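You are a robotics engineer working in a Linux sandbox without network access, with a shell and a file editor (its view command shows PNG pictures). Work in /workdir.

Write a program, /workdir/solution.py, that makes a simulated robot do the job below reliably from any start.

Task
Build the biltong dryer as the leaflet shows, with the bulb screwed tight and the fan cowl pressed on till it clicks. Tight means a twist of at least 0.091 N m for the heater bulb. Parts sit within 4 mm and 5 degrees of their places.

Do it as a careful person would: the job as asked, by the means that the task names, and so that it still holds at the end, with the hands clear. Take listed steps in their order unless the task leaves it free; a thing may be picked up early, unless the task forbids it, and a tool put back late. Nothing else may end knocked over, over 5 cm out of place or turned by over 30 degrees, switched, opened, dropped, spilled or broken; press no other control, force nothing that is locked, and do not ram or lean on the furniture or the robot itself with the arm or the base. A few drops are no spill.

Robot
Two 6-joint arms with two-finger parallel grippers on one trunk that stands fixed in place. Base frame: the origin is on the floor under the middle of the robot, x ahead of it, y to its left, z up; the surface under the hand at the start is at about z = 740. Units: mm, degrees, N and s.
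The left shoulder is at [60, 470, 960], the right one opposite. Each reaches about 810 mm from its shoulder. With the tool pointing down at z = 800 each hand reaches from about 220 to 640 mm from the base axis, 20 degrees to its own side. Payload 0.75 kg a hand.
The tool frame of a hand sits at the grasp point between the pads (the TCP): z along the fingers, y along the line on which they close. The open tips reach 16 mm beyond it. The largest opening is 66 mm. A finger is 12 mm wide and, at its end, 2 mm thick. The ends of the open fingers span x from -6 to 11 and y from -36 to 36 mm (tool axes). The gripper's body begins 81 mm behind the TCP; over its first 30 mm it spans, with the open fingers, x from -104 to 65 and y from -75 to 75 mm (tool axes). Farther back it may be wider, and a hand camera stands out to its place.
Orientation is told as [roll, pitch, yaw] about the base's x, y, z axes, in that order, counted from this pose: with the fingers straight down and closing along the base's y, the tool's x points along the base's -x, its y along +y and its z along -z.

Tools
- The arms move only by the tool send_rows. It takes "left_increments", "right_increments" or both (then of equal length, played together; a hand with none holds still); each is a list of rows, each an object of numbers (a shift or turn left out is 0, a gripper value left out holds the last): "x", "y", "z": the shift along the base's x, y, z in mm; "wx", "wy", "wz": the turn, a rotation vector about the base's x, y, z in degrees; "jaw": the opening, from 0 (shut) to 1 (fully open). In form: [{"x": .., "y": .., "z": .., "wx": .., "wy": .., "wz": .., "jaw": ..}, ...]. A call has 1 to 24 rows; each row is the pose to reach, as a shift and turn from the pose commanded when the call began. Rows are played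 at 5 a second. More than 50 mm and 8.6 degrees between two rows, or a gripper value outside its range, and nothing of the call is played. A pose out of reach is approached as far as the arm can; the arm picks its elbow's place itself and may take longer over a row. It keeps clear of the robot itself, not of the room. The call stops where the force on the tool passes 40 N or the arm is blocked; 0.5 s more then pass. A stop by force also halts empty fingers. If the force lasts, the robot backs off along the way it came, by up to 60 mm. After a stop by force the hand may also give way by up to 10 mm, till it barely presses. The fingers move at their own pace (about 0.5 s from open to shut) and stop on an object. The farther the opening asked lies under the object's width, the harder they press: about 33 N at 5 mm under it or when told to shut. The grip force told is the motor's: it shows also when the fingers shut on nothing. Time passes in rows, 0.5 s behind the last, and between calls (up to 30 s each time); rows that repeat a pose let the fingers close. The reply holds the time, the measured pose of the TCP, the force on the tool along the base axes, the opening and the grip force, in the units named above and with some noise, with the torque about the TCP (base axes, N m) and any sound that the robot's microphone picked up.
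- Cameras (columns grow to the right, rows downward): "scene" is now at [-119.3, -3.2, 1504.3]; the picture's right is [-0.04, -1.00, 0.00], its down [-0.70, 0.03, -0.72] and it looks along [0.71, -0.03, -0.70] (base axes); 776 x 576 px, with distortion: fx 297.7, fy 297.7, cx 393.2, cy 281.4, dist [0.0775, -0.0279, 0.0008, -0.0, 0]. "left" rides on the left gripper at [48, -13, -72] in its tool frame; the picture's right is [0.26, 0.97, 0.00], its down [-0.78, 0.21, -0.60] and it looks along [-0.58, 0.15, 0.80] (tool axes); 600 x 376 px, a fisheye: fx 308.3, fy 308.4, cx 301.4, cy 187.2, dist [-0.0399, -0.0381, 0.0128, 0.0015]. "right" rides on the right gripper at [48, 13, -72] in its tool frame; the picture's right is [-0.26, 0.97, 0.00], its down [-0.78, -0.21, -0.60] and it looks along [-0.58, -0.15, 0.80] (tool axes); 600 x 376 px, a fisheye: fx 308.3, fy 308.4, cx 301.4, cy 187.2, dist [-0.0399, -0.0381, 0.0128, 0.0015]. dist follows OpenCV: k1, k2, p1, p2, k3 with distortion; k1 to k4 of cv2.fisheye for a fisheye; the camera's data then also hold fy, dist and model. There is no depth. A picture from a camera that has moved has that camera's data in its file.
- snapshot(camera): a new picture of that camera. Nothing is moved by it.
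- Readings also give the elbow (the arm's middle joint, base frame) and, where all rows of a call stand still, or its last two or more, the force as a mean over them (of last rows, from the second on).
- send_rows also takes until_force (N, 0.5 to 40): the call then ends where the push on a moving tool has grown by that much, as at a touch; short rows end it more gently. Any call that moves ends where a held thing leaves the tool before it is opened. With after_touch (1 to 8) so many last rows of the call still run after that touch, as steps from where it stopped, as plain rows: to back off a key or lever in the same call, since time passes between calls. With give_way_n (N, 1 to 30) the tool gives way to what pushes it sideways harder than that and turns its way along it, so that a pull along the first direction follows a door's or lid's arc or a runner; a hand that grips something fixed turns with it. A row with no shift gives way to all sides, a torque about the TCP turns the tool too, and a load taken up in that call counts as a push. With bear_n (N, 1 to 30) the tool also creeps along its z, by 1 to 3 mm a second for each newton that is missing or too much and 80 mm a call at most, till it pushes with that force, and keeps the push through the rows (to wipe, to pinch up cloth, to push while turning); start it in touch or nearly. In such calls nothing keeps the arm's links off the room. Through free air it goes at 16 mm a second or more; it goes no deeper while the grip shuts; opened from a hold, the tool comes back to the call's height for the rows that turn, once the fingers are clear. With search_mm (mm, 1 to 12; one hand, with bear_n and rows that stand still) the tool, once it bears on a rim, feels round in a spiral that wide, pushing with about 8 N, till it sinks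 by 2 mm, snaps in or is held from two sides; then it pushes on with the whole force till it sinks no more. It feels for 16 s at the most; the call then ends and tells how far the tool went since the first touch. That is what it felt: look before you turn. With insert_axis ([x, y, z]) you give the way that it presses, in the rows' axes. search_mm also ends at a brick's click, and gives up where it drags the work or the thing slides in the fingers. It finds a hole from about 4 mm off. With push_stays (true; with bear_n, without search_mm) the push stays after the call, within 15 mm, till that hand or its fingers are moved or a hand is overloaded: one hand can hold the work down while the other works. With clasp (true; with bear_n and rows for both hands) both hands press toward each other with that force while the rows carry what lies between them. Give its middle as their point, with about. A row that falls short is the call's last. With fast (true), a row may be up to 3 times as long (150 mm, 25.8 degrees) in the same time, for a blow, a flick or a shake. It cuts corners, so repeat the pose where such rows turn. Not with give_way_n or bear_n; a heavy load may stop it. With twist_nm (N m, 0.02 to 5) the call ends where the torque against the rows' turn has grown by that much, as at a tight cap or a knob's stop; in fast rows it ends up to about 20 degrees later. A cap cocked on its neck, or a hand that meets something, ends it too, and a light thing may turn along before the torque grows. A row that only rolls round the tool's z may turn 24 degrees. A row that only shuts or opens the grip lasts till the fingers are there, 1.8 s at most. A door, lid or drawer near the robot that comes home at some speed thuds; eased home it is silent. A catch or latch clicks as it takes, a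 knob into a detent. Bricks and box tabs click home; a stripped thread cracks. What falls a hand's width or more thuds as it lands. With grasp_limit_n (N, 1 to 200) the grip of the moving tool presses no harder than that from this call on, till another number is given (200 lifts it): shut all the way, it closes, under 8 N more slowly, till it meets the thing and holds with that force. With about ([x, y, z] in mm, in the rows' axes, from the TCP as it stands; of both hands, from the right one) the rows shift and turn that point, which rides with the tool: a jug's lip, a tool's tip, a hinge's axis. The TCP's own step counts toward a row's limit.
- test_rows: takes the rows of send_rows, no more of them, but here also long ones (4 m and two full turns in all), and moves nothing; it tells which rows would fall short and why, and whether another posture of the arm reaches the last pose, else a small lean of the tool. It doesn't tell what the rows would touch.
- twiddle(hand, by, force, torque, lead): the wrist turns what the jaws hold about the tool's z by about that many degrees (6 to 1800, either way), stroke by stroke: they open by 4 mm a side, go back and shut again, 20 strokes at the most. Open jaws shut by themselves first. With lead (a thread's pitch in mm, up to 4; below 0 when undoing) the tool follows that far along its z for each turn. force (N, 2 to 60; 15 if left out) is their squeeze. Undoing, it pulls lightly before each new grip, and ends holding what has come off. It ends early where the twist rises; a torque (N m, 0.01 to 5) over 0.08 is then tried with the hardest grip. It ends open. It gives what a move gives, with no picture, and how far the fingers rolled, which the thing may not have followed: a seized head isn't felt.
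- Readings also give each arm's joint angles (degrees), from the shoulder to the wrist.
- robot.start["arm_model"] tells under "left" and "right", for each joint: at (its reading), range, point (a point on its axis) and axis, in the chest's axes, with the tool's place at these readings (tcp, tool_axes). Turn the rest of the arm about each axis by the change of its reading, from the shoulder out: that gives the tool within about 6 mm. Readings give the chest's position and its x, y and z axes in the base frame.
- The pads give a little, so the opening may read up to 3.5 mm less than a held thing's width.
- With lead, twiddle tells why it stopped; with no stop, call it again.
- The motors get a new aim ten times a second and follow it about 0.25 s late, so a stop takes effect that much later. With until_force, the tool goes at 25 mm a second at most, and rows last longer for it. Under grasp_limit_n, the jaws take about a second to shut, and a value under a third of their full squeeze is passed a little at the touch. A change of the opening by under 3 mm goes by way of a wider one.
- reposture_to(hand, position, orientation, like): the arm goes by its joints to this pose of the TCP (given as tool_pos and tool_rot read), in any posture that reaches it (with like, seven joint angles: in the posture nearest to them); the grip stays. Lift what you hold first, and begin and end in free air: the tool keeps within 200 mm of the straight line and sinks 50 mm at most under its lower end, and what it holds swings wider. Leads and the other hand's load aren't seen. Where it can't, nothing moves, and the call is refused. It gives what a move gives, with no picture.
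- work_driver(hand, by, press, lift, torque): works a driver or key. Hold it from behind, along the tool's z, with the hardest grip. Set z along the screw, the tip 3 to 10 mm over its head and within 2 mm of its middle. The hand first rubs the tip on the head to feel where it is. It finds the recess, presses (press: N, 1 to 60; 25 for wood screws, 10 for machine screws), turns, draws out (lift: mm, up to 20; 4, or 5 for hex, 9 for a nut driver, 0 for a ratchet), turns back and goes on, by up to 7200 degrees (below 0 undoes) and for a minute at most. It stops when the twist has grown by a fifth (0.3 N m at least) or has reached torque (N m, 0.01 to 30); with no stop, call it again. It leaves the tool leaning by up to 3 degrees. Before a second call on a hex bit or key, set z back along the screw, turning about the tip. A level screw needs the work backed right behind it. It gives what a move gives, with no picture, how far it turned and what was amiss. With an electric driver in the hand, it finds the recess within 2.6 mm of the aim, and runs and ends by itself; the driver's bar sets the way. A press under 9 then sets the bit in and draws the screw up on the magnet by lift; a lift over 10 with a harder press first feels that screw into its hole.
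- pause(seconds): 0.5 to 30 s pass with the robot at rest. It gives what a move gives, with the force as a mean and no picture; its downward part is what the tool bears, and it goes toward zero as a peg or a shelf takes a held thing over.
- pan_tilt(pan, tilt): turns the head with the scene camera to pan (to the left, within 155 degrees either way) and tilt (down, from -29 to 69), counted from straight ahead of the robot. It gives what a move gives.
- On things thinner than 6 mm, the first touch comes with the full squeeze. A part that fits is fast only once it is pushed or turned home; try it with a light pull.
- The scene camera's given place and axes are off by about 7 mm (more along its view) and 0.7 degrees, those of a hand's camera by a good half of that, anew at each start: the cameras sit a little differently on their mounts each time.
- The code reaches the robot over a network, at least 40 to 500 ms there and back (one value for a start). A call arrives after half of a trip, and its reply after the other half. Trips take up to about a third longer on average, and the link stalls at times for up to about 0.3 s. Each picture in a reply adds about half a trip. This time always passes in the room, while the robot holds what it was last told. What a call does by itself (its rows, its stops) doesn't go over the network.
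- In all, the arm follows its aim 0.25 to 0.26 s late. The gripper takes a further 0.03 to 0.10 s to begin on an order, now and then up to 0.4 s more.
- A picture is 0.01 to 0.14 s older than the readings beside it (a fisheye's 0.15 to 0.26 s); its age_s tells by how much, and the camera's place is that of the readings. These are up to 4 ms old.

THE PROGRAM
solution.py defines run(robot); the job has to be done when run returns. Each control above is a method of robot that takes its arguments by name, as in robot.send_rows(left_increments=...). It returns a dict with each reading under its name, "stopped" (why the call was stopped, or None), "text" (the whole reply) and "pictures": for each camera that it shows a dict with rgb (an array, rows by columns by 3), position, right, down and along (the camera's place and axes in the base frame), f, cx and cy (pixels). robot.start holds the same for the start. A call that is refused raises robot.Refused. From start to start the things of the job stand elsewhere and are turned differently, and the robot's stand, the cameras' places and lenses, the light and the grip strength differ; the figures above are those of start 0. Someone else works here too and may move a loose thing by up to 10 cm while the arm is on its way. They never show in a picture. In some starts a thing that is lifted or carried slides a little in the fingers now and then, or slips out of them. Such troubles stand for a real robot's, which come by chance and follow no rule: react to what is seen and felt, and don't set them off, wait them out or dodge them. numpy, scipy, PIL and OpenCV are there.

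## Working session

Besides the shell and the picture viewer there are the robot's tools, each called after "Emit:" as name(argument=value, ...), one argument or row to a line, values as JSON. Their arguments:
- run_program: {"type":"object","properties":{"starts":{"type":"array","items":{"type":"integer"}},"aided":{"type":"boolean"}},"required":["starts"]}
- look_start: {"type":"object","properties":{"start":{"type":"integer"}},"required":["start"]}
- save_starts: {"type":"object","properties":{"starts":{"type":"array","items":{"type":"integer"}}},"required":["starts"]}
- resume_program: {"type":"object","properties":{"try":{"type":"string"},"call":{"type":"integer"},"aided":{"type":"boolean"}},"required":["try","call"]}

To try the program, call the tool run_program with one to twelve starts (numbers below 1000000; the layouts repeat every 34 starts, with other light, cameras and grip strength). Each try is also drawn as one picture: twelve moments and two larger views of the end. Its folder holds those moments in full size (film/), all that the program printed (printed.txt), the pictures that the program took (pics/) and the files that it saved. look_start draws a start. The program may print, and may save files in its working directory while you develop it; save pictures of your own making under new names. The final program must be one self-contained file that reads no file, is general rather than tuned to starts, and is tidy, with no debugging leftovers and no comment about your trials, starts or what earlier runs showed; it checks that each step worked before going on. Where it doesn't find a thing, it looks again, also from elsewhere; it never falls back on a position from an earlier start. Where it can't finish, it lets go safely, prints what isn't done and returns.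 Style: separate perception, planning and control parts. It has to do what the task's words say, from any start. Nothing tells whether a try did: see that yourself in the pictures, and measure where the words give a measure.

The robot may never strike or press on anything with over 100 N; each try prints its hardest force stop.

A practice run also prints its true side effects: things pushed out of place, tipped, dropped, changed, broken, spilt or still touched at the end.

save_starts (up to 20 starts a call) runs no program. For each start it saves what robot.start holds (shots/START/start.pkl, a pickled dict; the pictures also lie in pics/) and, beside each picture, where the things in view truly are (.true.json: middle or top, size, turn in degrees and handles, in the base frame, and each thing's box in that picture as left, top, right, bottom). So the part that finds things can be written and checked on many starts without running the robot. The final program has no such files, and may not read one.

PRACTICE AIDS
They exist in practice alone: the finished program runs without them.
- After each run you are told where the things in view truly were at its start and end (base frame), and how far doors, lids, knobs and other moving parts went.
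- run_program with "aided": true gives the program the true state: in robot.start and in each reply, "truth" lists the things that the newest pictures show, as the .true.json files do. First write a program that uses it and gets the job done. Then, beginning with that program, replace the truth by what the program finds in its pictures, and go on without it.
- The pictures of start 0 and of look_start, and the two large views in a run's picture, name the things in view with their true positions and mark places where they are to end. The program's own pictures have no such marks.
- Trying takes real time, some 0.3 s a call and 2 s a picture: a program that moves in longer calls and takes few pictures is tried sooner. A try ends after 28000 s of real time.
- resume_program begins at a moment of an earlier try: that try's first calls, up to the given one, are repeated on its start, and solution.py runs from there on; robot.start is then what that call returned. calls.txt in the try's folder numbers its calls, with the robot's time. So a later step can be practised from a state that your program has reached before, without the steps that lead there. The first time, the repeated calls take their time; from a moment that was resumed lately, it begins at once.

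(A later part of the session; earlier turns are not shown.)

Emit:
run_program(
  starts=[57,62,61,63,34,35,37,38,39,42,43,44],
  aided=true,
)

```text
start 57: the program ran to its end; ended at 208 s after 84 calls; force stops 0; side effects: none; picture: runs/037_start57/film.png
truly, at the start (base frame, mm): dryer base middle [422.0, 93.0, 765.0], turned -92.0 degrees; corner post middle [573.0, -69.0, 845.0], turned -88.0 degrees; corner post middle [576.0, -129.0, 845.0], turned -88.0 degrees; corner post middle [578.0, -189.0, 845.0], turned -88.0 degrees; corner post middle [581.0, -249.0, 845.0], turned -88.0 degrees; notched pane middle [586.0, 416.0, 837.0], turned -59.0 degrees; mesh panel middle [518.0, 375.0, 837.0], turned -59.0 degrees; notched pane middle [620.0, 437.0, 837.0], turned -59.0 degrees; mesh panel middle [552.0, 396.0, 837.0], turned -59.0 degrees; hanging rod middle [274.0, 182.0, 745.0], turned -126.0 degrees; hanging rod middle [619.0, 105.0, 745.0], turned 2.0 degrees; hanging rod middle [534.0, 119.0, 745.0], turned -86.0 degrees; bulb shield middle [434.0, -334.0, 773.0], turned 44.0 degrees; drip dish middle [281.0, -121.0, 749.0], turned -3.0 degrees; drip dish middle [264.0, -399.0, 749.0], turned 30.0 degrees; dryer lid middle [355.0, 422.0, 754.0], turned -82.0 degrees
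truly, at the end (base frame, mm): dryer base middle [422.0, 93.0, 765.0], turned -92.0 degrees; corner post middle [573.0, -69.0, 845.0], turned -88.0 degrees; corner post middle [576.0, -129.0, 845.0], turned -88.0 degrees; corner post middle [578.0, -189.0, 845.0], turned -88.0 degrees; corner post middle [581.0, -249.0, 845.0], turned -88.0 degrees; notched pane middle [586.0, 416.0, 837.0], turned -59.0 degrees; mesh panel middle [518.0, 375.0, 837.0], turned -59.0 degrees; notched pane middle [620.0, 437.0, 837.0], turned -59.0 degrees; mesh panel middle [552.0, 396.0, 837.0], turned -59.0 degrees; hanging rod middle [274.0, 182.0, 745.0], turned -126.0 degrees; hanging rod middle [619.0, 105.0, 745.0], turned 2.0 degrees; bulb shield middle [434.0, -334.0, 773.0], turned 44.0 degrees; drip dish middle [281.0, -121.0, 749.0], turned -3.0 degrees; drip dish middle [264.0, -399.0, 749.0], turned 30.0 degrees; dryer lid middle [359.0, 419.0, 754.0], turned -82.0 degrees; dryer fan middle [358.0, 419.0, 769.0], turned 99.0 degrees
EXC AttributeError("Can't get local object 'run.<locals>.<lambda>'")

start 62: the program ran to its end; ended at 232 s after 95 calls; force stops 0; side effects: none; picture: runs/037_start62/film.png
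truly, at the start (base frame, mm): dryer base middle [431.0, 53.0, 765.0], turned -2.0 degrees; corner post middle [526.0, -217.0, 845.0], turned -90.0 degrees; corner post middle [526.0, -277.0, 845.0], turned -90.0 degrees; corner post middle [526.0, -337.0, 845.0], turned -90.0 degrees; corner post middle [526.0, -397.0, 845.0], turned -90.0 degrees; notched pane middle [620.0, 270.0, 837.0], turned -114.0 degrees; mesh panel middle [546.0, 302.0, 837.0], turned -114.0 degrees; notched pane middle [656.0, 254.0, 837.0], turned -114.0 degrees; mesh panel middle [583.0, 286.0, 837.0], turned -114.0 degrees; hanging rod middle [322.0, -215.0, 749.0], turned -117.0 degrees; hanging rod middle [595.0, -74.0, 745.0], turned 160.0 degrees; hanging rod middle [618.0, -258.0, 745.0], turned -116.0 degrees; bulb shield middle [386.0, -439.0, 773.0], turned -151.0 degrees; drip dish middle [293.0, -164.0, 749.0], turned -92.0 degrees; drip dish middle [283.0, -300.0, 749.0], turned 82.0 degrees; dryer lid middle [350.0, 305.0, 754.0], turned -86.0 degrees
truly, at the end (base frame, mm): dryer base middle [431.0, 53.0, 765.0], turned -2.0 degrees; corner post middle [526.0, -217.0, 845.0], turned -90.0 degrees; corner post middle [526.0, -277.0, 845.0], turned -90.0 degrees; corner post middle [526.0, -337.0, 845.0], turned -90.0 degrees; corner post middle [526.0, -397.0, 845.0], turned -90.0 degrees; notched pane middle [620.0, 270.0, 837.0], turned -114.0 degrees; mesh panel middle [546.0, 302.0, 837.0], turned -114.0 degrees; notched pane middle [656.0, 254.0, 837.0], turned -114.0 degrees; mesh panel middle [583.0, 286.0, 837.0], turned -114.0 degrees; hanging rod middle [322.0, -215.0, 749.0], turned -117.0 degrees; hanging rod middle [595.0, -74.0, 745.0], turned 160.0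 degrees; hanging rod middle [618.0, -258.0, 745.0], turned -116.0 degrees; bulb shield middle [386.0, -439.0, 773.0], turned -151.0 degrees; drip dish middle [293.0, -164.0, 749.0], turned -92.0 degrees; drip dish middle [283.0, -300.0, 749.0], turned 82.0 degrees; dryer lid middle [348.0, 309.0, 754.0], turned -86.0 degrees
EXC AttributeError("Can't get local object 'run.<locals>.<lambda>'")

start 61: the program ran to its end; ended at 210 s after 82 calls; force stops 0; side effects: none; picture: runs/037_start61/film.png
truly, at the start (base frame, mm): dryer base middle [505.0, 110.0, 765.0], turned 166.0 degrees; corner post middle [527.0, -83.0, 845.0], turned -85.0 degrees; corner post middle [533.0, -143.0, 845.0], turned -85.0 degrees; corner post middle [539.0, -202.0, 845.0], turned -85.0 degrees; corner post middle [544.0, -262.0, 845.0], turned -85.0 degrees; notched pane middle [575.0, 381.0, 837.0], turned -75.0 degrees; mesh panel middle [498.0, 361.0, 837.0], turned -75.0 degrees; notched pane middle [614.0, 391.0, 837.0], turned -75.0 degrees; mesh panel middle [536.0, 371.0, 837.0], turned -75.0 degrees; hanging rod middle [392.0, -237.0, 751.0], turned 51.0 degrees; hanging rod middle [224.0, -48.0, 745.0], turned 99.0 degrees; hanging rod middle [279.0, -115.0, 763.0], turned -95.0 degrees; bulb shield middle [274.0, -370.0, 773.0], turned 152.0 degrees; drip dish middle [260.0, 34.0, 749.0], turned 99.0 degrees; drip dish middle [263.0, -126.0, 749.0], turned 2.0 degrees; dryer lid middle [315.0, 378.0, 754.0], turned 101.0 degrees
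truly, at the end (base frame, mm): dryer base middle [505.0, 110.0, 765.0], turned 166.0 degrees; corner post middle [527.0, -83.0, 845.0], turned -85.0 degrees; corner post middle [533.0, -143.0, 845.0], turned -85.0 degrees; corner post middle [539.0, -202.0, 845.0], turned -85.0 degrees; corner post middle [544.0, -262.0, 845.0], turned -85.0 degrees; notched pane middle [575.0, 381.0, 837.0], turned -75.0 degrees; mesh panel middle [498.0, 361.0, 837.0], turned -75.0 degrees; notched pane middle [614.0, 391.0, 837.0], turned -75.0 degrees; mesh panel middle [536.0, 371.0, 837.0], turned -75.0 degrees; hanging rod middle [392.0, -237.0, 751.0], turned 51.0 degrees; hanging rod middle [224.0, -48.0, 745.0], turned 99.0 degrees; bulb shield middle [274.0, -370.0, 773.0], turned 152.0 degrees; drip dish middle [260.0, 34.0, 749.0], turned 99.0 degrees; drip dish middle [263.0, -126.0, 749.0], turned 2.0 degrees; dryer lid middle [321.0, 374.0, 754.0], turned 101.0 degrees; dryer fan middle [320.0, 375.0, 769.0], turned -170.0 degrees
EXC AttributeError("Can't get local object 'run.<locals>.<lambda>'")

start 63: the program ran to its end; ended at 211 s after 86 calls; force stops 0; side effects: none; picture: runs/037_start63/film.png
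truly, at the start (base frame, mm): dryer base middle [560.0, 216.0, 765.0], turned 0.0 degrees; corner post middle [540.0, -65.0, 845.0], turned -90.0 degrees; corner post middle [540.0, -125.0, 845.0], turned -90.0 degrees; corner post middle [540.0, -185.0, 845.0], turned -90.0 degrees; corner post middle [540.0, -245.0, 845.0], turned -90.0 degrees; notched pane middle [490.0, 465.0, 837.0], turned -106.0 degrees; mesh panel middle [413.0, 487.0, 837.0], turned -106.0 degrees; notched pane middle [529.0, 454.0, 837.0], turned -106.0 degrees; mesh panel middle [452.0, 476.0, 837.0], turned -106.0 degrees; hanging rod middle [327.0, -312.0, 745.0], turned 81.0 degrees; hanging rod middle [540.0, 33.0, 745.0], turned 22.0 degrees; hanging rod middle [276.0, 74.0, 745.0], turned 100.0 degrees; bulb shield middle [426.0, -345.0, 773.0], turned -167.0 degrees; drip dish middle [369.0, 141.0, 749.0], turned 170.0 degrees; drip dish middle [225.0, -157.0, 749.0], turned 64.0 degrees; dryer lid middle [272.0, 428.0, 754.0], turned -95.0 degrees
truly, at the end (base frame, mm): dryer base middle [560.0, 216.0, 765.0], turned 0.0 degrees; corner post middle [540.0, -65.0, 845.0], turned -90.0 degrees; corner post middle [540.0, -125.0, 845.0], turned -90.0 degrees; corner post middle [540.0, -185.0, 845.0], turned -90.0 degrees; corner post middle [540.0, -245.0, 845.0], turned -90.0 degrees; notched pane middle [490.0, 465.0, 837.0], turned -106.0 degrees; mesh panel middle [413.0, 487.0, 837.0], turned -106.0 degrees; notched pane middle [529.0, 454.0, 837.0], turned -106.0 degrees; mesh panel middle [452.0, 476.0, 837.0], turned -106.0 degrees; hanging rod middle [327.0, -312.0, 745.0], turned 81.0 degrees; hanging rod middle [540.0, 33.0, 745.0], turned 22.0 degrees; hanging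 rod middle [276.0, 74.0, 745.0], turned 100.0 degrees; bulb shield middle [426.0, -345.0, 773.0], turned -167.0 degrees; drip dish middle [369.0, 141.0, 749.0], turned 170.0 degrees; drip dish middle [225.0, -157.0, 749.0], turned 64.0 degrees; dryer lid middle [274.0, 425.0, 754.0], turned -95.0 degrees
EXC AttributeError("Can't get local object 'run.<locals>.<lambda>'")

start 34: the program ran to its end; ended at 526 s after 246 calls; force stops 0; side effects: none; picture: runs/037_start34/film.png
truly, at the start (base frame, mm): dryer base middle [495.0, 11.0, 765.0], turned -88.0 degrees; corner post middle [585.0, -200.0, 845.0], turned -90.0 degrees; corner post middle [585.0, -260.0, 845.0], turned -90.0 degrees; corner post middle [585.0, -320.0, 845.0], turned -90.0 degrees; corner post middle [585.0, -380.0, 845.0], turned -90.0 degrees; notched pane middle [649.0, 240.0, 837.0], turned -80.0 degrees; mesh panel middle [570.0, 227.0, 837.0], turned -80.0 degrees; notched pane middle [689.0, 247.0, 837.0], turned -80.0 degrees; mesh panel middle [610.0, 233.0, 837.0], turned -80.0 degrees; hanging rod middle [648.0, -123.0, 745.0], turned 85.0 degrees; hanging rod middle [524.0, -183.0, 745.0], turned 92.0 degrees; hanging rod middle [368.0, -274.0, 745.0], turned 105.0 degrees; bulb shield middle [416.0, -459.0, 773.0], turned -170.0 degrees; drip dish middle [335.0, -81.0, 749.0], turned -174.0 degrees; drip dish middle [331.0, -333.0, 749.0], turned -14.0 degrees; dryer lid middle [387.0, 274.0, 754.0], turned -95.0 degrees
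truly, at the end (base frame, mm): dryer base middle [360.0, 34.0, 765.0], turned -79.0 degrees; corner post middle [290.0, 112.0, 843.0], turned 11.0 degrees; corner post middle [431.0, -44.0, 843.0], turned -79.0 degrees; corner post middle [323.0, -64.0, 843.0], turned -79.0 degrees; corner post middle [397.0, 133.0, 843.0], turned -79.0 degrees; notched pane middle [649.0, 240.0, 837.0], turned -80.0 degrees; mesh panel middle [344.0, 123.0, 855.0], turned 11.0 degrees; notched pane middle [689.0, 247.0, 837.0], turned -80.0 degrees; mesh panel middle [610.0, 233.0, 837.0], turned -80.0 degrees; hanging rod middle [648.0, -123.0, 745.0], turned 85.0 degrees; hanging rod middle [524.0, -183.0, 745.0], turned 92.0 degrees; hanging rod middle [368.0, -274.0, 745.0], turned 105.0 degrees; bulb shield middle [416.0, -459.0, 773.0], turned -170.0 degrees; drip dish middle [414.0, 501.0, 749.0], turned 150.0 degrees; drip dish middle [331.0, -333.0, 749.0], turned -14.0 degrees; dryer lid middle [383.0, 280.0, 754.0], turned -96.0 degrees
Trouble: no grip takes the mesh panel to its place
Trouble: no grip takes the mesh panel to its place
Trouble: no grip takes the mesh panel to its place
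Trouble: no grip takes the mesh panel to its place
Trouble: no grip takes the mesh panel to its place
EXC Trouble('no grip takes the mesh panel to its place')

start 35: the program ran to its end; ended at 1718 s after 775 calls; force stops 0; side effects: none; picture: runs/037_start35/film.png
truly, at the start (base frame, mm): dryer base middle [681.0, 255.0, 765.0], turned 139.0 degrees; corner post middle [522.0, -3.0, 845.0], turned -85.0 degrees; corner post middle [527.0, -63.0, 845.0], turned -85.0 degrees; corner post middle [532.0, -123.0, 845.0], turned -85.0 degrees; corner post middle [537.0, -182.0, 845.0], turned -85.0 degrees; notched pane middle [578.0, 529.0, 837.0], turned -70.0 degrees; mesh panel middle [503.0, 501.0, 837.0], turned -70.0 degrees; notched pane middle [616.0, 542.0, 837.0], turned -70.0 degrees; mesh panel middle [540.0, 515.0, 837.0], turned -70.0 degrees; hanging rod middle [563.0, -249.0, 745.0], turned 8.0 degrees; hanging rod middle [385.0, 115.0, 745.0], turned -64.0 degrees; hanging rod middle [441.0, 9.0, 762.0], turned -91.0 degrees; bulb shield middle [483.0, -320.0, 773.0], turned 105.0 degrees; drip dish middle [420.0, 196.0, 749.0], turned -41.0 degrees; drip dish middle [295.0, -85.0, 749.0], turned -13.0 degrees; dryer lid middle [349.0, 385.0, 754.0], turned -99.0 degrees
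truly, at the end (base frame, mm): dryer base middle [393.0, 158.0, 765.0], turned -163.0 degrees; corner post middle [462.0, 238.0, 843.0], turned -73.0 degrees; corner post middle [495.0, 133.0, 843.0], turned -73.0 degrees; corner post middle [323.0, 79.0, 843.0], turned -72.0 degrees; corner post middle [290.0, 184.0, 843.0], turned -73.0 degrees; notched pane middle [377.0, 211.0, 855.0], turned -163.0 degrees; mesh panel middle [306.0, 132.0, 855.0], turned -73.0 degrees; notched pane middle [410.0, 106.0, 855.0], turned 18.0 degrees; mesh panel middle [479.0, 185.0, 855.0], turned -73.0 degrees; bulb shield middle [483.0, -320.0, 773.0], turned 105.0 degrees; drip dish middle [332.0, 677.0, 749.0], turned 0.0 degrees; drip dish middle [295.0, -85.0, 749.0], turned -13.0 degrees; dryer lid middle [394.0, 158.0, 944.0], turned -163.0 degrees; dryer fan middle [395.0, 158.0, 958.0], turned -73.0 degrees; heater bulb middle [598.0, 71.0, 767.0], turned -10.0 degrees; fan cowl middle [455.0, 698.0, 755.0], turned 60.0 degrees
Trouble: the base slipped out of the fingers
Trouble: the fingers missed the rod
Trouble: the fan doesn't sit in its place
Trouble: the fan can't be taken anywhere
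Trouble: the fan can't be taken anywhere
Trouble: the fan can't be taken anywhere
Trouble: the fan can't be taken anywhere
Trouble: the fan can't be taken anywhere
EXC Trouble("the fan can't be taken anywhere")

start 37: the program ran to its end; ended at 1747 s after 881 calls; force stops 10, the hardest at 40 N; side effects: none; picture: runs/037_start37/film.png
truly, at the start (base frame, mm): dryer base middle [526.0, 78.0, 765.0], turned 9.0 degrees; corner post middle [589.0, -113.0, 845.0], turned -92.0 degrees; corner post middle [587.0, -173.0, 845.0], turned -92.0 degrees; corner post middle [585.0, -233.0, 845.0], turned -92.0 degrees; corner post middle [583.0, -293.0, 845.0], turned -92.0 degrees; notched pane middle [643.0, 326.0, 837.0], turned -79.0 degrees; mesh panel middle [564.0, 310.0, 837.0], turned -79.0 degrees; notched pane middle [682.0, 334.0, 837.0], turned -79.0 degrees; mesh panel middle [603.0, 318.0, 837.0], turned -79.0 degrees; hanging rod middle [335.0, -188.0, 763.0], turned 119.0 degrees; hanging rod middle [669.0, -259.0, 745.0], turned -106.0 degrees; hanging rod middle [501.0, -147.0, 761.0], turned 89.0 degrees; bulb shield middle [563.0, -389.0, 773.0], turned -81.0 degrees; drip dish middle [368.0, -434.0, 749.0], turned -97.0 degrees; drip dish middle [314.0, -184.0, 749.0], turned 13.0 degrees; dryer lid middle [370.0, 335.0, 754.0], turned -85.0 degrees
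truly, at the end (base frame, mm): dryer base middle [378.0, 66.0, 765.0], turned 5.0 degrees; corner post middle [292.0, 4.0, 843.0], turned -85.0 degrees; corner post middle [282.0, 114.0, 843.0], turned 5.0 degrees; notched pane middle [382.0, 13.0, 855.0], turned 5.0 degrees; mesh panel middle [288.0, 59.0, 855.0], turned -85.0 degrees; notched pane middle [372.0, 122.0, 855.0], turned 5.0 degrees; bulb shield middle [563.0, -389.0, 773.0], turned -81.0 degrees; drip dish middle [368.0, -434.0, 749.0], turned -97.0 degrees; drip dish middle [314.0, -184.0, 749.0], turned 13.0 degrees; dryer lid middle [375.0, 70.0, 944.0], turned -175.0 degrees; dryer fan middle [375.0, 70.0, 959.0], turned -85.0 degrees; heater bulb middle [511.0, -480.0, 767.0], turned -52.0 degrees; fan cowl middle [375.0, 70.0, 962.0], turned -84.0 degrees; rod rest middle [464.0, -201.0, 753.0], turned -91.0 degrees; post stand middle [586.0, -203.0, 757.0], turned -92.0 degrees
Trouble: the base slipped out of the fingers
Trouble: the fingers missed the notched pane
Trouble: the fingers missed the notched pane
Trouble: the rod doesn't sit in its place
Trouble: the left arm was stopped: stopped in row 6 (left hand): the force on the tool passed its limit at 40 N (the readings are from after the stop); the commanded pose is now the measured one
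Trouble: the left arm was stopped: stopped in row 3 (left hand): the force on the tool passed its limit at 40 N (the readings are from after the stop); the commanded pose is now the measured one
Trouble: the left arm was stopped: stopped in row 2 (left hand): the force on the tool passed its limit at 40 N (the readings are from after the stop); the commanded pose is now the measured one
Trouble: the left arm was stopped: stopped in row 6 (left hand): the force on the tool passed its limit at 40 N (the readings are from after the stop); the commanded pose is now the measured one
Trouble: the left arm was stopped: stopped in row 6 (left hand): the force on the tool passed its limit at 40 N (the readings are from after the stop); the commanded pose is now the measured one
Trouble: the left arm was stopped: stopped in row 2 (left hand): the force on the tool passed its limit at 40 N (the readings are from after the stop); the commanded pose is now the measured one
Trouble: the left arm was stopped: stopped in row 5 (left hand): the force on the tool passed its limit at 40 N (the readings are from after the stop); the commanded pose is now the measured one
Trouble: the left arm was stopped: stopped in row 6 (left hand): the force on the tool passed its limit at 40 N (the readings are from after the stop); the commanded pose is now the measured one
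Trouble: the left arm was stopped: stopped in row 2 (left hand): the force on the tool passed its limit at 40 N (the readings are from after the stop); the commanded pose is now the measured one
Trouble: the left arm was stopped: stopped in row 6 (left hand): the force on the tool passed its limit at 40 N (the readings are from after the stop); the commanded pose is now the measured one
EXC Trouble('the left arm was stopped: stopped in row 6 (left hand): the force on the tool passed its limit at 40 N (the readings are from after the stop); the commanded pose is now the measured one')

start 38: the program ran to its end; ended at 2062 s after 786 calls; force stops 0; side effects: none; picture: runs/037_start38/film.png
truly, at the start (base frame, mm): dryer base middle [541.0, 18.0, 765.0], turned 4.0 degrees; corner post middle [569.0, -189.0, 845.0], turned -99.0 degrees; corner post middle [559.0, -249.0, 845.0], turned -99.0 degrees; corner post middle [550.0, -308.0, 845.0], turned -99.0 degrees; corner post middle [540.0, -367.0, 845.0], turned -99.0 degrees; notched pane middle [535.0, 323.0, 837.0], turned -96.0 degrees; mesh panel middle [456.0, 332.0, 837.0], turned -96.0 degrees; notched pane middle [575.0, 319.0, 837.0], turned -96.0 degrees; mesh panel middle [495.0, 327.0, 837.0], turned -96.0 degrees; hanging rod middle [328.0, -230.0, 745.0], turned -75.0 degrees; hanging rod middle [641.0, -200.0, 745.0], turned 94.0 degrees; hanging rod middle [324.0, -373.0, 763.0], turned 92.0 degrees; bulb shield middle [289.0, -510.0, 773.0], turned 177.0 degrees; drip dish middle [320.0, 88.0, 749.0], turned -66.0 degrees; drip dish middle [302.0, -349.0, 749.0], turned -3.0 degrees; dryer lid middle [330.0, 311.0, 754.0], turned -91.0 degrees
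truly, at the end (base frame, mm): dryer base middle [380.0, 71.0, 765.0], turned -13.0 degrees; corner post middle [305.0, 145.0, 843.0], turned -13.0 degrees; corner post middle [455.0, -3.0, 843.0], turned -103.0 degrees; corner post middle [280.0, 37.0, 843.0], turned -13.0 degrees; corner post middle [480.0, 105.0, 843.0], turned -103.0 degrees; notched pane middle [368.0, 18.0, 855.0], turned 167.0 degrees; mesh panel middle [468.0, 50.0, 855.0], turned -103.0 degrees; notched pane middle [392.0, 125.0, 855.0], turned -13.0 degrees; mesh panel middle [293.0, 92.0, 855.0], turned -103.0 degrees; hanging rod middle [332.0, 86.0, 931.0], turned 78.0 degrees; bulb shield middle [289.0, -510.0, 773.0], turned 177.0 degrees; drip dish middle [608.0, 520.0, 749.0], turned 45.0 degrees; drip dish middle [301.0, -349.0, 749.0], turned -4.0 degrees; dryer lid middle [385.0, 68.0, 948.0], turned 168.0 degrees; dryer fan middle [377.0, -430.0, 752.0], turned -155.0 degrees; heater bulb middle [478.0, -444.0, 767.0], turned -143.0 degrees
Trouble: the base isn't where it was
Trouble: the rod doesn't sit in its place
Trouble: the dryer isn't where it was
Trouble: the lid slipped out of the fingers
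Trouble: the lid slipped out of the fingers
Trouble: the lid is nowhere to be seen
EXC TimeoutError('dev limit')

start 39: the program ran to its end; ended at 698 s after 262 calls; force stops 0; side effects: none; picture: runs/037_start39/film.png
truly, at the start (base frame, mm): dryer base middle [654.0, 195.0, 765.0], turned 175.0 degrees; corner post middle [551.0, -85.0, 845.0], turned -78.0 degrees; corner post middle [564.0, -143.0, 845.0], turned -78.0 degrees; corner post middle [576.0, -202.0, 845.0], turned -78.0 degrees; corner post middle [589.0, -261.0, 845.0], turned -78.0 degrees; notched pane middle [565.0, 411.0, 837.0], turned -66.0 degrees; mesh panel middle [492.0, 379.0, 837.0], turned -66.0 degrees; notched pane middle [601.0, 427.0, 837.0], turned -66.0 degrees; mesh panel middle [528.0, 395.0, 837.0], turned -66.0 degrees; hanging rod middle [404.0, 133.0, 745.0], turned 148.0 degrees; hanging rod middle [422.0, 22.0, 745.0], turned -133.0 degrees; hanging rod middle [239.0, -384.0, 745.0], turned 99.0 degrees; bulb shield middle [386.0, -298.0, 773.0], turned 4.0 degrees; drip dish middle [526.0, 5.0, 749.0], turned 71.0 degrees; drip dish middle [491.0, -364.0, 749.0], turned 15.0 degrees; dryer lid middle [326.0, 400.0, 754.0], turned -98.0 degrees
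truly, at the end (base frame, mm): dryer base middle [351.0, 80.0, 765.0], turned 113.0 degrees; corner post middle [551.0, -85.0, 845.0], turned -78.0 degrees; corner post middle [564.0, -143.0, 845.0], turned -78.0 degrees; corner post middle [576.0, -202.0, 845.0], turned -78.0 degrees; corner post middle [589.0, -261.0, 845.0], turned -78.0 degrees; notched pane middle [565.0, 411.0, 837.0], turned -66.0 degrees; mesh panel middle [492.0, 379.0, 837.0], turned -66.0 degrees; notched pane middle [601.0, 427.0, 837.0], turned -66.0 degrees; mesh panel middle [528.0, 395.0, 837.0], turned -66.0 degrees; hanging rod middle [408.0, 655.0, 745.0], turned 164.0 degrees; hanging rod middle [505.0, 601.0, 745.0], turned -121.0 degrees; hanging rod middle [239.0, -384.0, 745.0], turned 99.0 degrees; bulb shield middle [386.0, -298.0, 773.0], turned 4.0 degrees; drip dish middle [524.0, 0.0, 749.0], turned 78.0 degrees; drip dish middle [491.0, -364.0, 749.0], turned 15.0 degrees; dryer lid middle [309.0, 405.0, 754.0], turned -107.0 degrees
Trouble: the base slipped out of the fingers
Trouble: the base slipped out of the fingers
Trouble: the base didn't get to where it was slid
Trouble: the base didn't get to where it was slid
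Trouble: the base didn't get to where it was slid
Trouble: the base slipped out of the fingers
Trouble: the base didn't get to where it was slid
Trouble: the base didn't get to where it was slid
EXC Trouble("the base didn't get to where it was slid")

start 42: the program ran to its end; ended at 1893 s after 1073 calls; force stops 0; side effects: bd lid is still touched; picture: runs/037_start42/film.png
truly, at the start (base frame, mm): dryer base middle [566.0, 123.0, 765.0], turned 3.0 degrees; corner post middle [563.0, -135.0, 845.0], turned -102.0 degrees; corner post middle [550.0, -194.0, 845.0], turned -102.0 degrees; corner post middle [538.0, -253.0, 845.0], turned -102.0 degrees; corner post middle [525.0, -311.0, 845.0], turned -102.0 degrees; notched pane middle [579.0, 353.0, 837.0], turned -76.0 degrees; mesh panel middle [502.0, 333.0, 837.0], turned -76.0 degrees; notched pane middle [618.0, 363.0, 837.0], turned -76.0 degrees; mesh panel middle [540.0, 343.0, 837.0], turned -76.0 degrees; hanging rod middle [330.0, 178.0, 745.0], turned -61.0 degrees; hanging rod middle [335.0, -164.0, 745.0], turned 98.0 degrees; hanging rod middle [579.0, -22.0, 745.0], turned 153.0 degrees; bulb shield middle [345.0, -370.0, 773.0], turned 65.0 degrees; drip dish middle [386.0, 14.0, 749.0], turned 117.0 degrees; drip dish middle [286.0, -186.0, 749.0], turned -7.0 degrees; dryer lid middle [366.0, 422.0, 754.0], turned -91.0 degrees
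truly, at the end (base frame, mm): dryer base middle [364.0, 56.0, 765.0], turned 2.0 degrees; corner post middle [456.0, 5.0, 843.0], turned -87.0 degrees; corner post middle [271.0, 108.0, 843.0], turned -88.0 degrees; corner post middle [276.0, -3.0, 843.0], turned -88.0 degrees; corner post middle [452.0, 115.0, 843.0], turned -88.0 degrees; notched pane middle [362.0, 111.0, 855.0], turned 2.0 degrees; mesh panel middle [274.0, 51.0, 855.0], turned -88.0 degrees; notched pane middle [367.0, 1.0, 855.0], turned 3.0 degrees; mesh panel middle [454.0, 59.0, 855.0], turned -88.0 degrees; hanging rod middle [365.0, 55.0, 931.0], turned 92.0 degrees; bulb shield middle [345.0, -370.0, 773.0], turned 65.0 degrees; drip dish middle [523.0, -443.0, 749.0], turned -15.0 degrees; drip dish middle [286.0, -186.0, 749.0], turned -7.0 degrees; dryer lid middle [372.0, 52.0, 952.0], turned -179.0 degrees; dryer fan middle [320.0, -287.0, 752.0], turned -79.0 degrees; heater bulb middle [252.0, -323.0, 767.0], turned 116.0 degrees
Trouble: the base slipped out of the fingers
Trouble: the dryer isn't where it was
EXC TimeoutError('dev limit')

start 43: the program ran to its end; ended at 1925 s after 960 calls; force stops 0; side effects: none; picture: runs/037_start43/film.png
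truly, at the start (base frame, mm): dryer base middle [588.0, 162.0, 765.0], turned -98.0 degrees; corner post middle [647.0, -118.0, 845.0], turned -82.0 degrees; corner post middle [655.0, -178.0, 845.0], turned -82.0 degrees; corner post middle [664.0, -237.0, 845.0], turned -82.0 degrees; corner post middle [672.0, -297.0, 845.0], turned -82.0 degrees; notched pane middle [588.0, 433.0, 837.0], turned -96.0 degrees; mesh panel middle [508.0, 441.0, 837.0], turned -96.0 degrees; notched pane middle [628.0, 429.0, 837.0], turned -96.0 degrees; mesh panel middle [548.0, 437.0, 837.0], turned -96.0 degrees; hanging rod middle [335.0, -74.0, 745.0], turned -159.0 degrees; hanging rod middle [497.0, -78.0, 762.0], turned -72.0 degrees; hanging rod middle [442.0, -387.0, 745.0], turned -156.0 degrees; bulb shield middle [317.0, -22.0, 773.0], turned 16.0 degrees; drip dish middle [404.0, 129.0, 749.0], turned 4.0 degrees; drip dish middle [324.0, -150.0, 749.0], turned -14.0 degrees; dryer lid middle [359.0, 358.0, 754.0], turned -89.0 degrees
truly, at the end (base frame, mm): dryer base middle [349.0, 74.0, 765.0], turned -90.0 degrees; corner post middle [404.0, 164.0, 843.0], turned 0.0 degrees; corner post middle [294.0, 165.0, 843.0], turned 0.0 degrees; corner post middle [293.0, -15.0, 843.0], turned -90.0 degrees; corner post middle [403.0, -16.0, 843.0], turned 0.0 degrees; notched pane middle [404.0, 73.0, 855.0], turned -90.0 degrees; mesh panel middle [349.0, -16.0, 855.0], turned 180.0 degrees; notched pane middle [294.0, 74.0, 855.0], turned -90.0 degrees; mesh panel middle [349.0, 164.0, 855.0], turned 180.0 degrees; hanging rod middle [347.0, 73.0, 931.0], turned 180.0 degrees; hanging rod middle [348.0, 123.0, 931.0], turned 180.0 degrees; hanging rod middle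 [347.0, 23.0, 931.0], turned 0.0 degrees; bulb shield middle [591.0, -444.0, 773.0], turned -46.0 degrees; drip dish middle [553.0, 600.0, 749.0], turned -165.0 degrees; drip dish middle [324.0, -150.0, 749.0], turned -14.0 degrees; dryer lid middle [389.0, 313.0, 754.0], turned -91.0 degrees
Trouble: the dryer isn't where it was
Trouble: the dryer isn't where it was
Trouble: the lid isn't where it was
EXC TimeoutError('dev limit')

start 44: the program ran to its end; ended at 1841 s after 1004 calls; force stops 0; side effects: bd lid is still touched; picture: runs/037_start44/film.png
truly, at the start (base frame, mm): dryer base middle [525.0, 104.0, 765.0], turned -3.0 degrees; corner post middle [644.0, -91.0, 845.0], turned -85.0 degrees; corner post middle [650.0, -151.0, 845.0], turned -85.0 degrees; corner post middle [655.0, -210.0, 845.0], turned -85.0 degrees; corner post middle [660.0, -270.0, 845.0], turned -85.0 degrees; notched pane middle [644.0, 372.0, 837.0], turned -65.0 degrees; mesh panel middle [572.0, 338.0, 837.0], turned -65.0 degrees; notched pane middle [680.0, 389.0, 837.0], turned -65.0 degrees; mesh panel middle [608.0, 355.0, 837.0], turned -65.0 degrees; hanging rod middle [316.0, -111.0, 761.0], turned 112.0 degrees; hanging rod middle [376.0, -448.0, 745.0], turned 127.0 degrees; hanging rod middle [399.0, -276.0, 745.0], turned 85.0 degrees; bulb shield middle [470.0, -459.0, 773.0], turned -165.0 degrees; drip dish middle [331.0, -137.0, 749.0], turned -1.0 degrees; drip dish middle [331.0, -286.0, 749.0], turned 16.0 degrees; dryer lid middle [356.0, 333.0, 754.0], turned -84.0 degrees
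truly, at the end (base frame, mm): dryer base middle [398.0, 66.0, 765.0], turned 8.0 degrees; corner post middle [480.0, 133.0, 843.0], turned -83.0 degrees; corner post middle [494.0, 24.0, 843.0], turned -83.0 degrees; corner post middle [316.0, 0.0, 843.0], turned -82.0 degrees; corner post middle [301.0, 109.0, 843.0], turned 7.0 degrees; notched pane middle [392.0, 121.0, 855.0], turned 7.0 degrees; mesh panel middle [309.0, 54.0, 855.0], turned -82.0 degrees; notched pane middle [406.0, 12.0, 855.0], turned 8.0 degrees; mesh panel middle [487.0, 78.0, 855.0], turned -83.0 degrees; hanging rod middle [398.0, 73.0, 931.0], turned -83.0 degrees; bulb shield middle [470.0, -459.0, 773.0], turned -165.0 degrees; drip dish middle [331.0, -137.0, 749.0], turned 0.0 degrees; drip dish middle [331.0, -286.0, 749.0], turned 16.0 degrees; dryer lid middle [397.0, 68.0, 945.0], turned -172.0 degrees; dryer fan middle [646.0, -362.0, 752.0], turned -40.0 degrees; heater bulb middle [689.0, 106.0, 767.0], turned 74.0 degrees
Trouble: the base slipped out of the fingers
Trouble: the dryer isn't where it was
Trouble: the lid slipped out of the fingers
Trouble: the lid doesn't go in
EXC TimeoutError('dev limit')
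```

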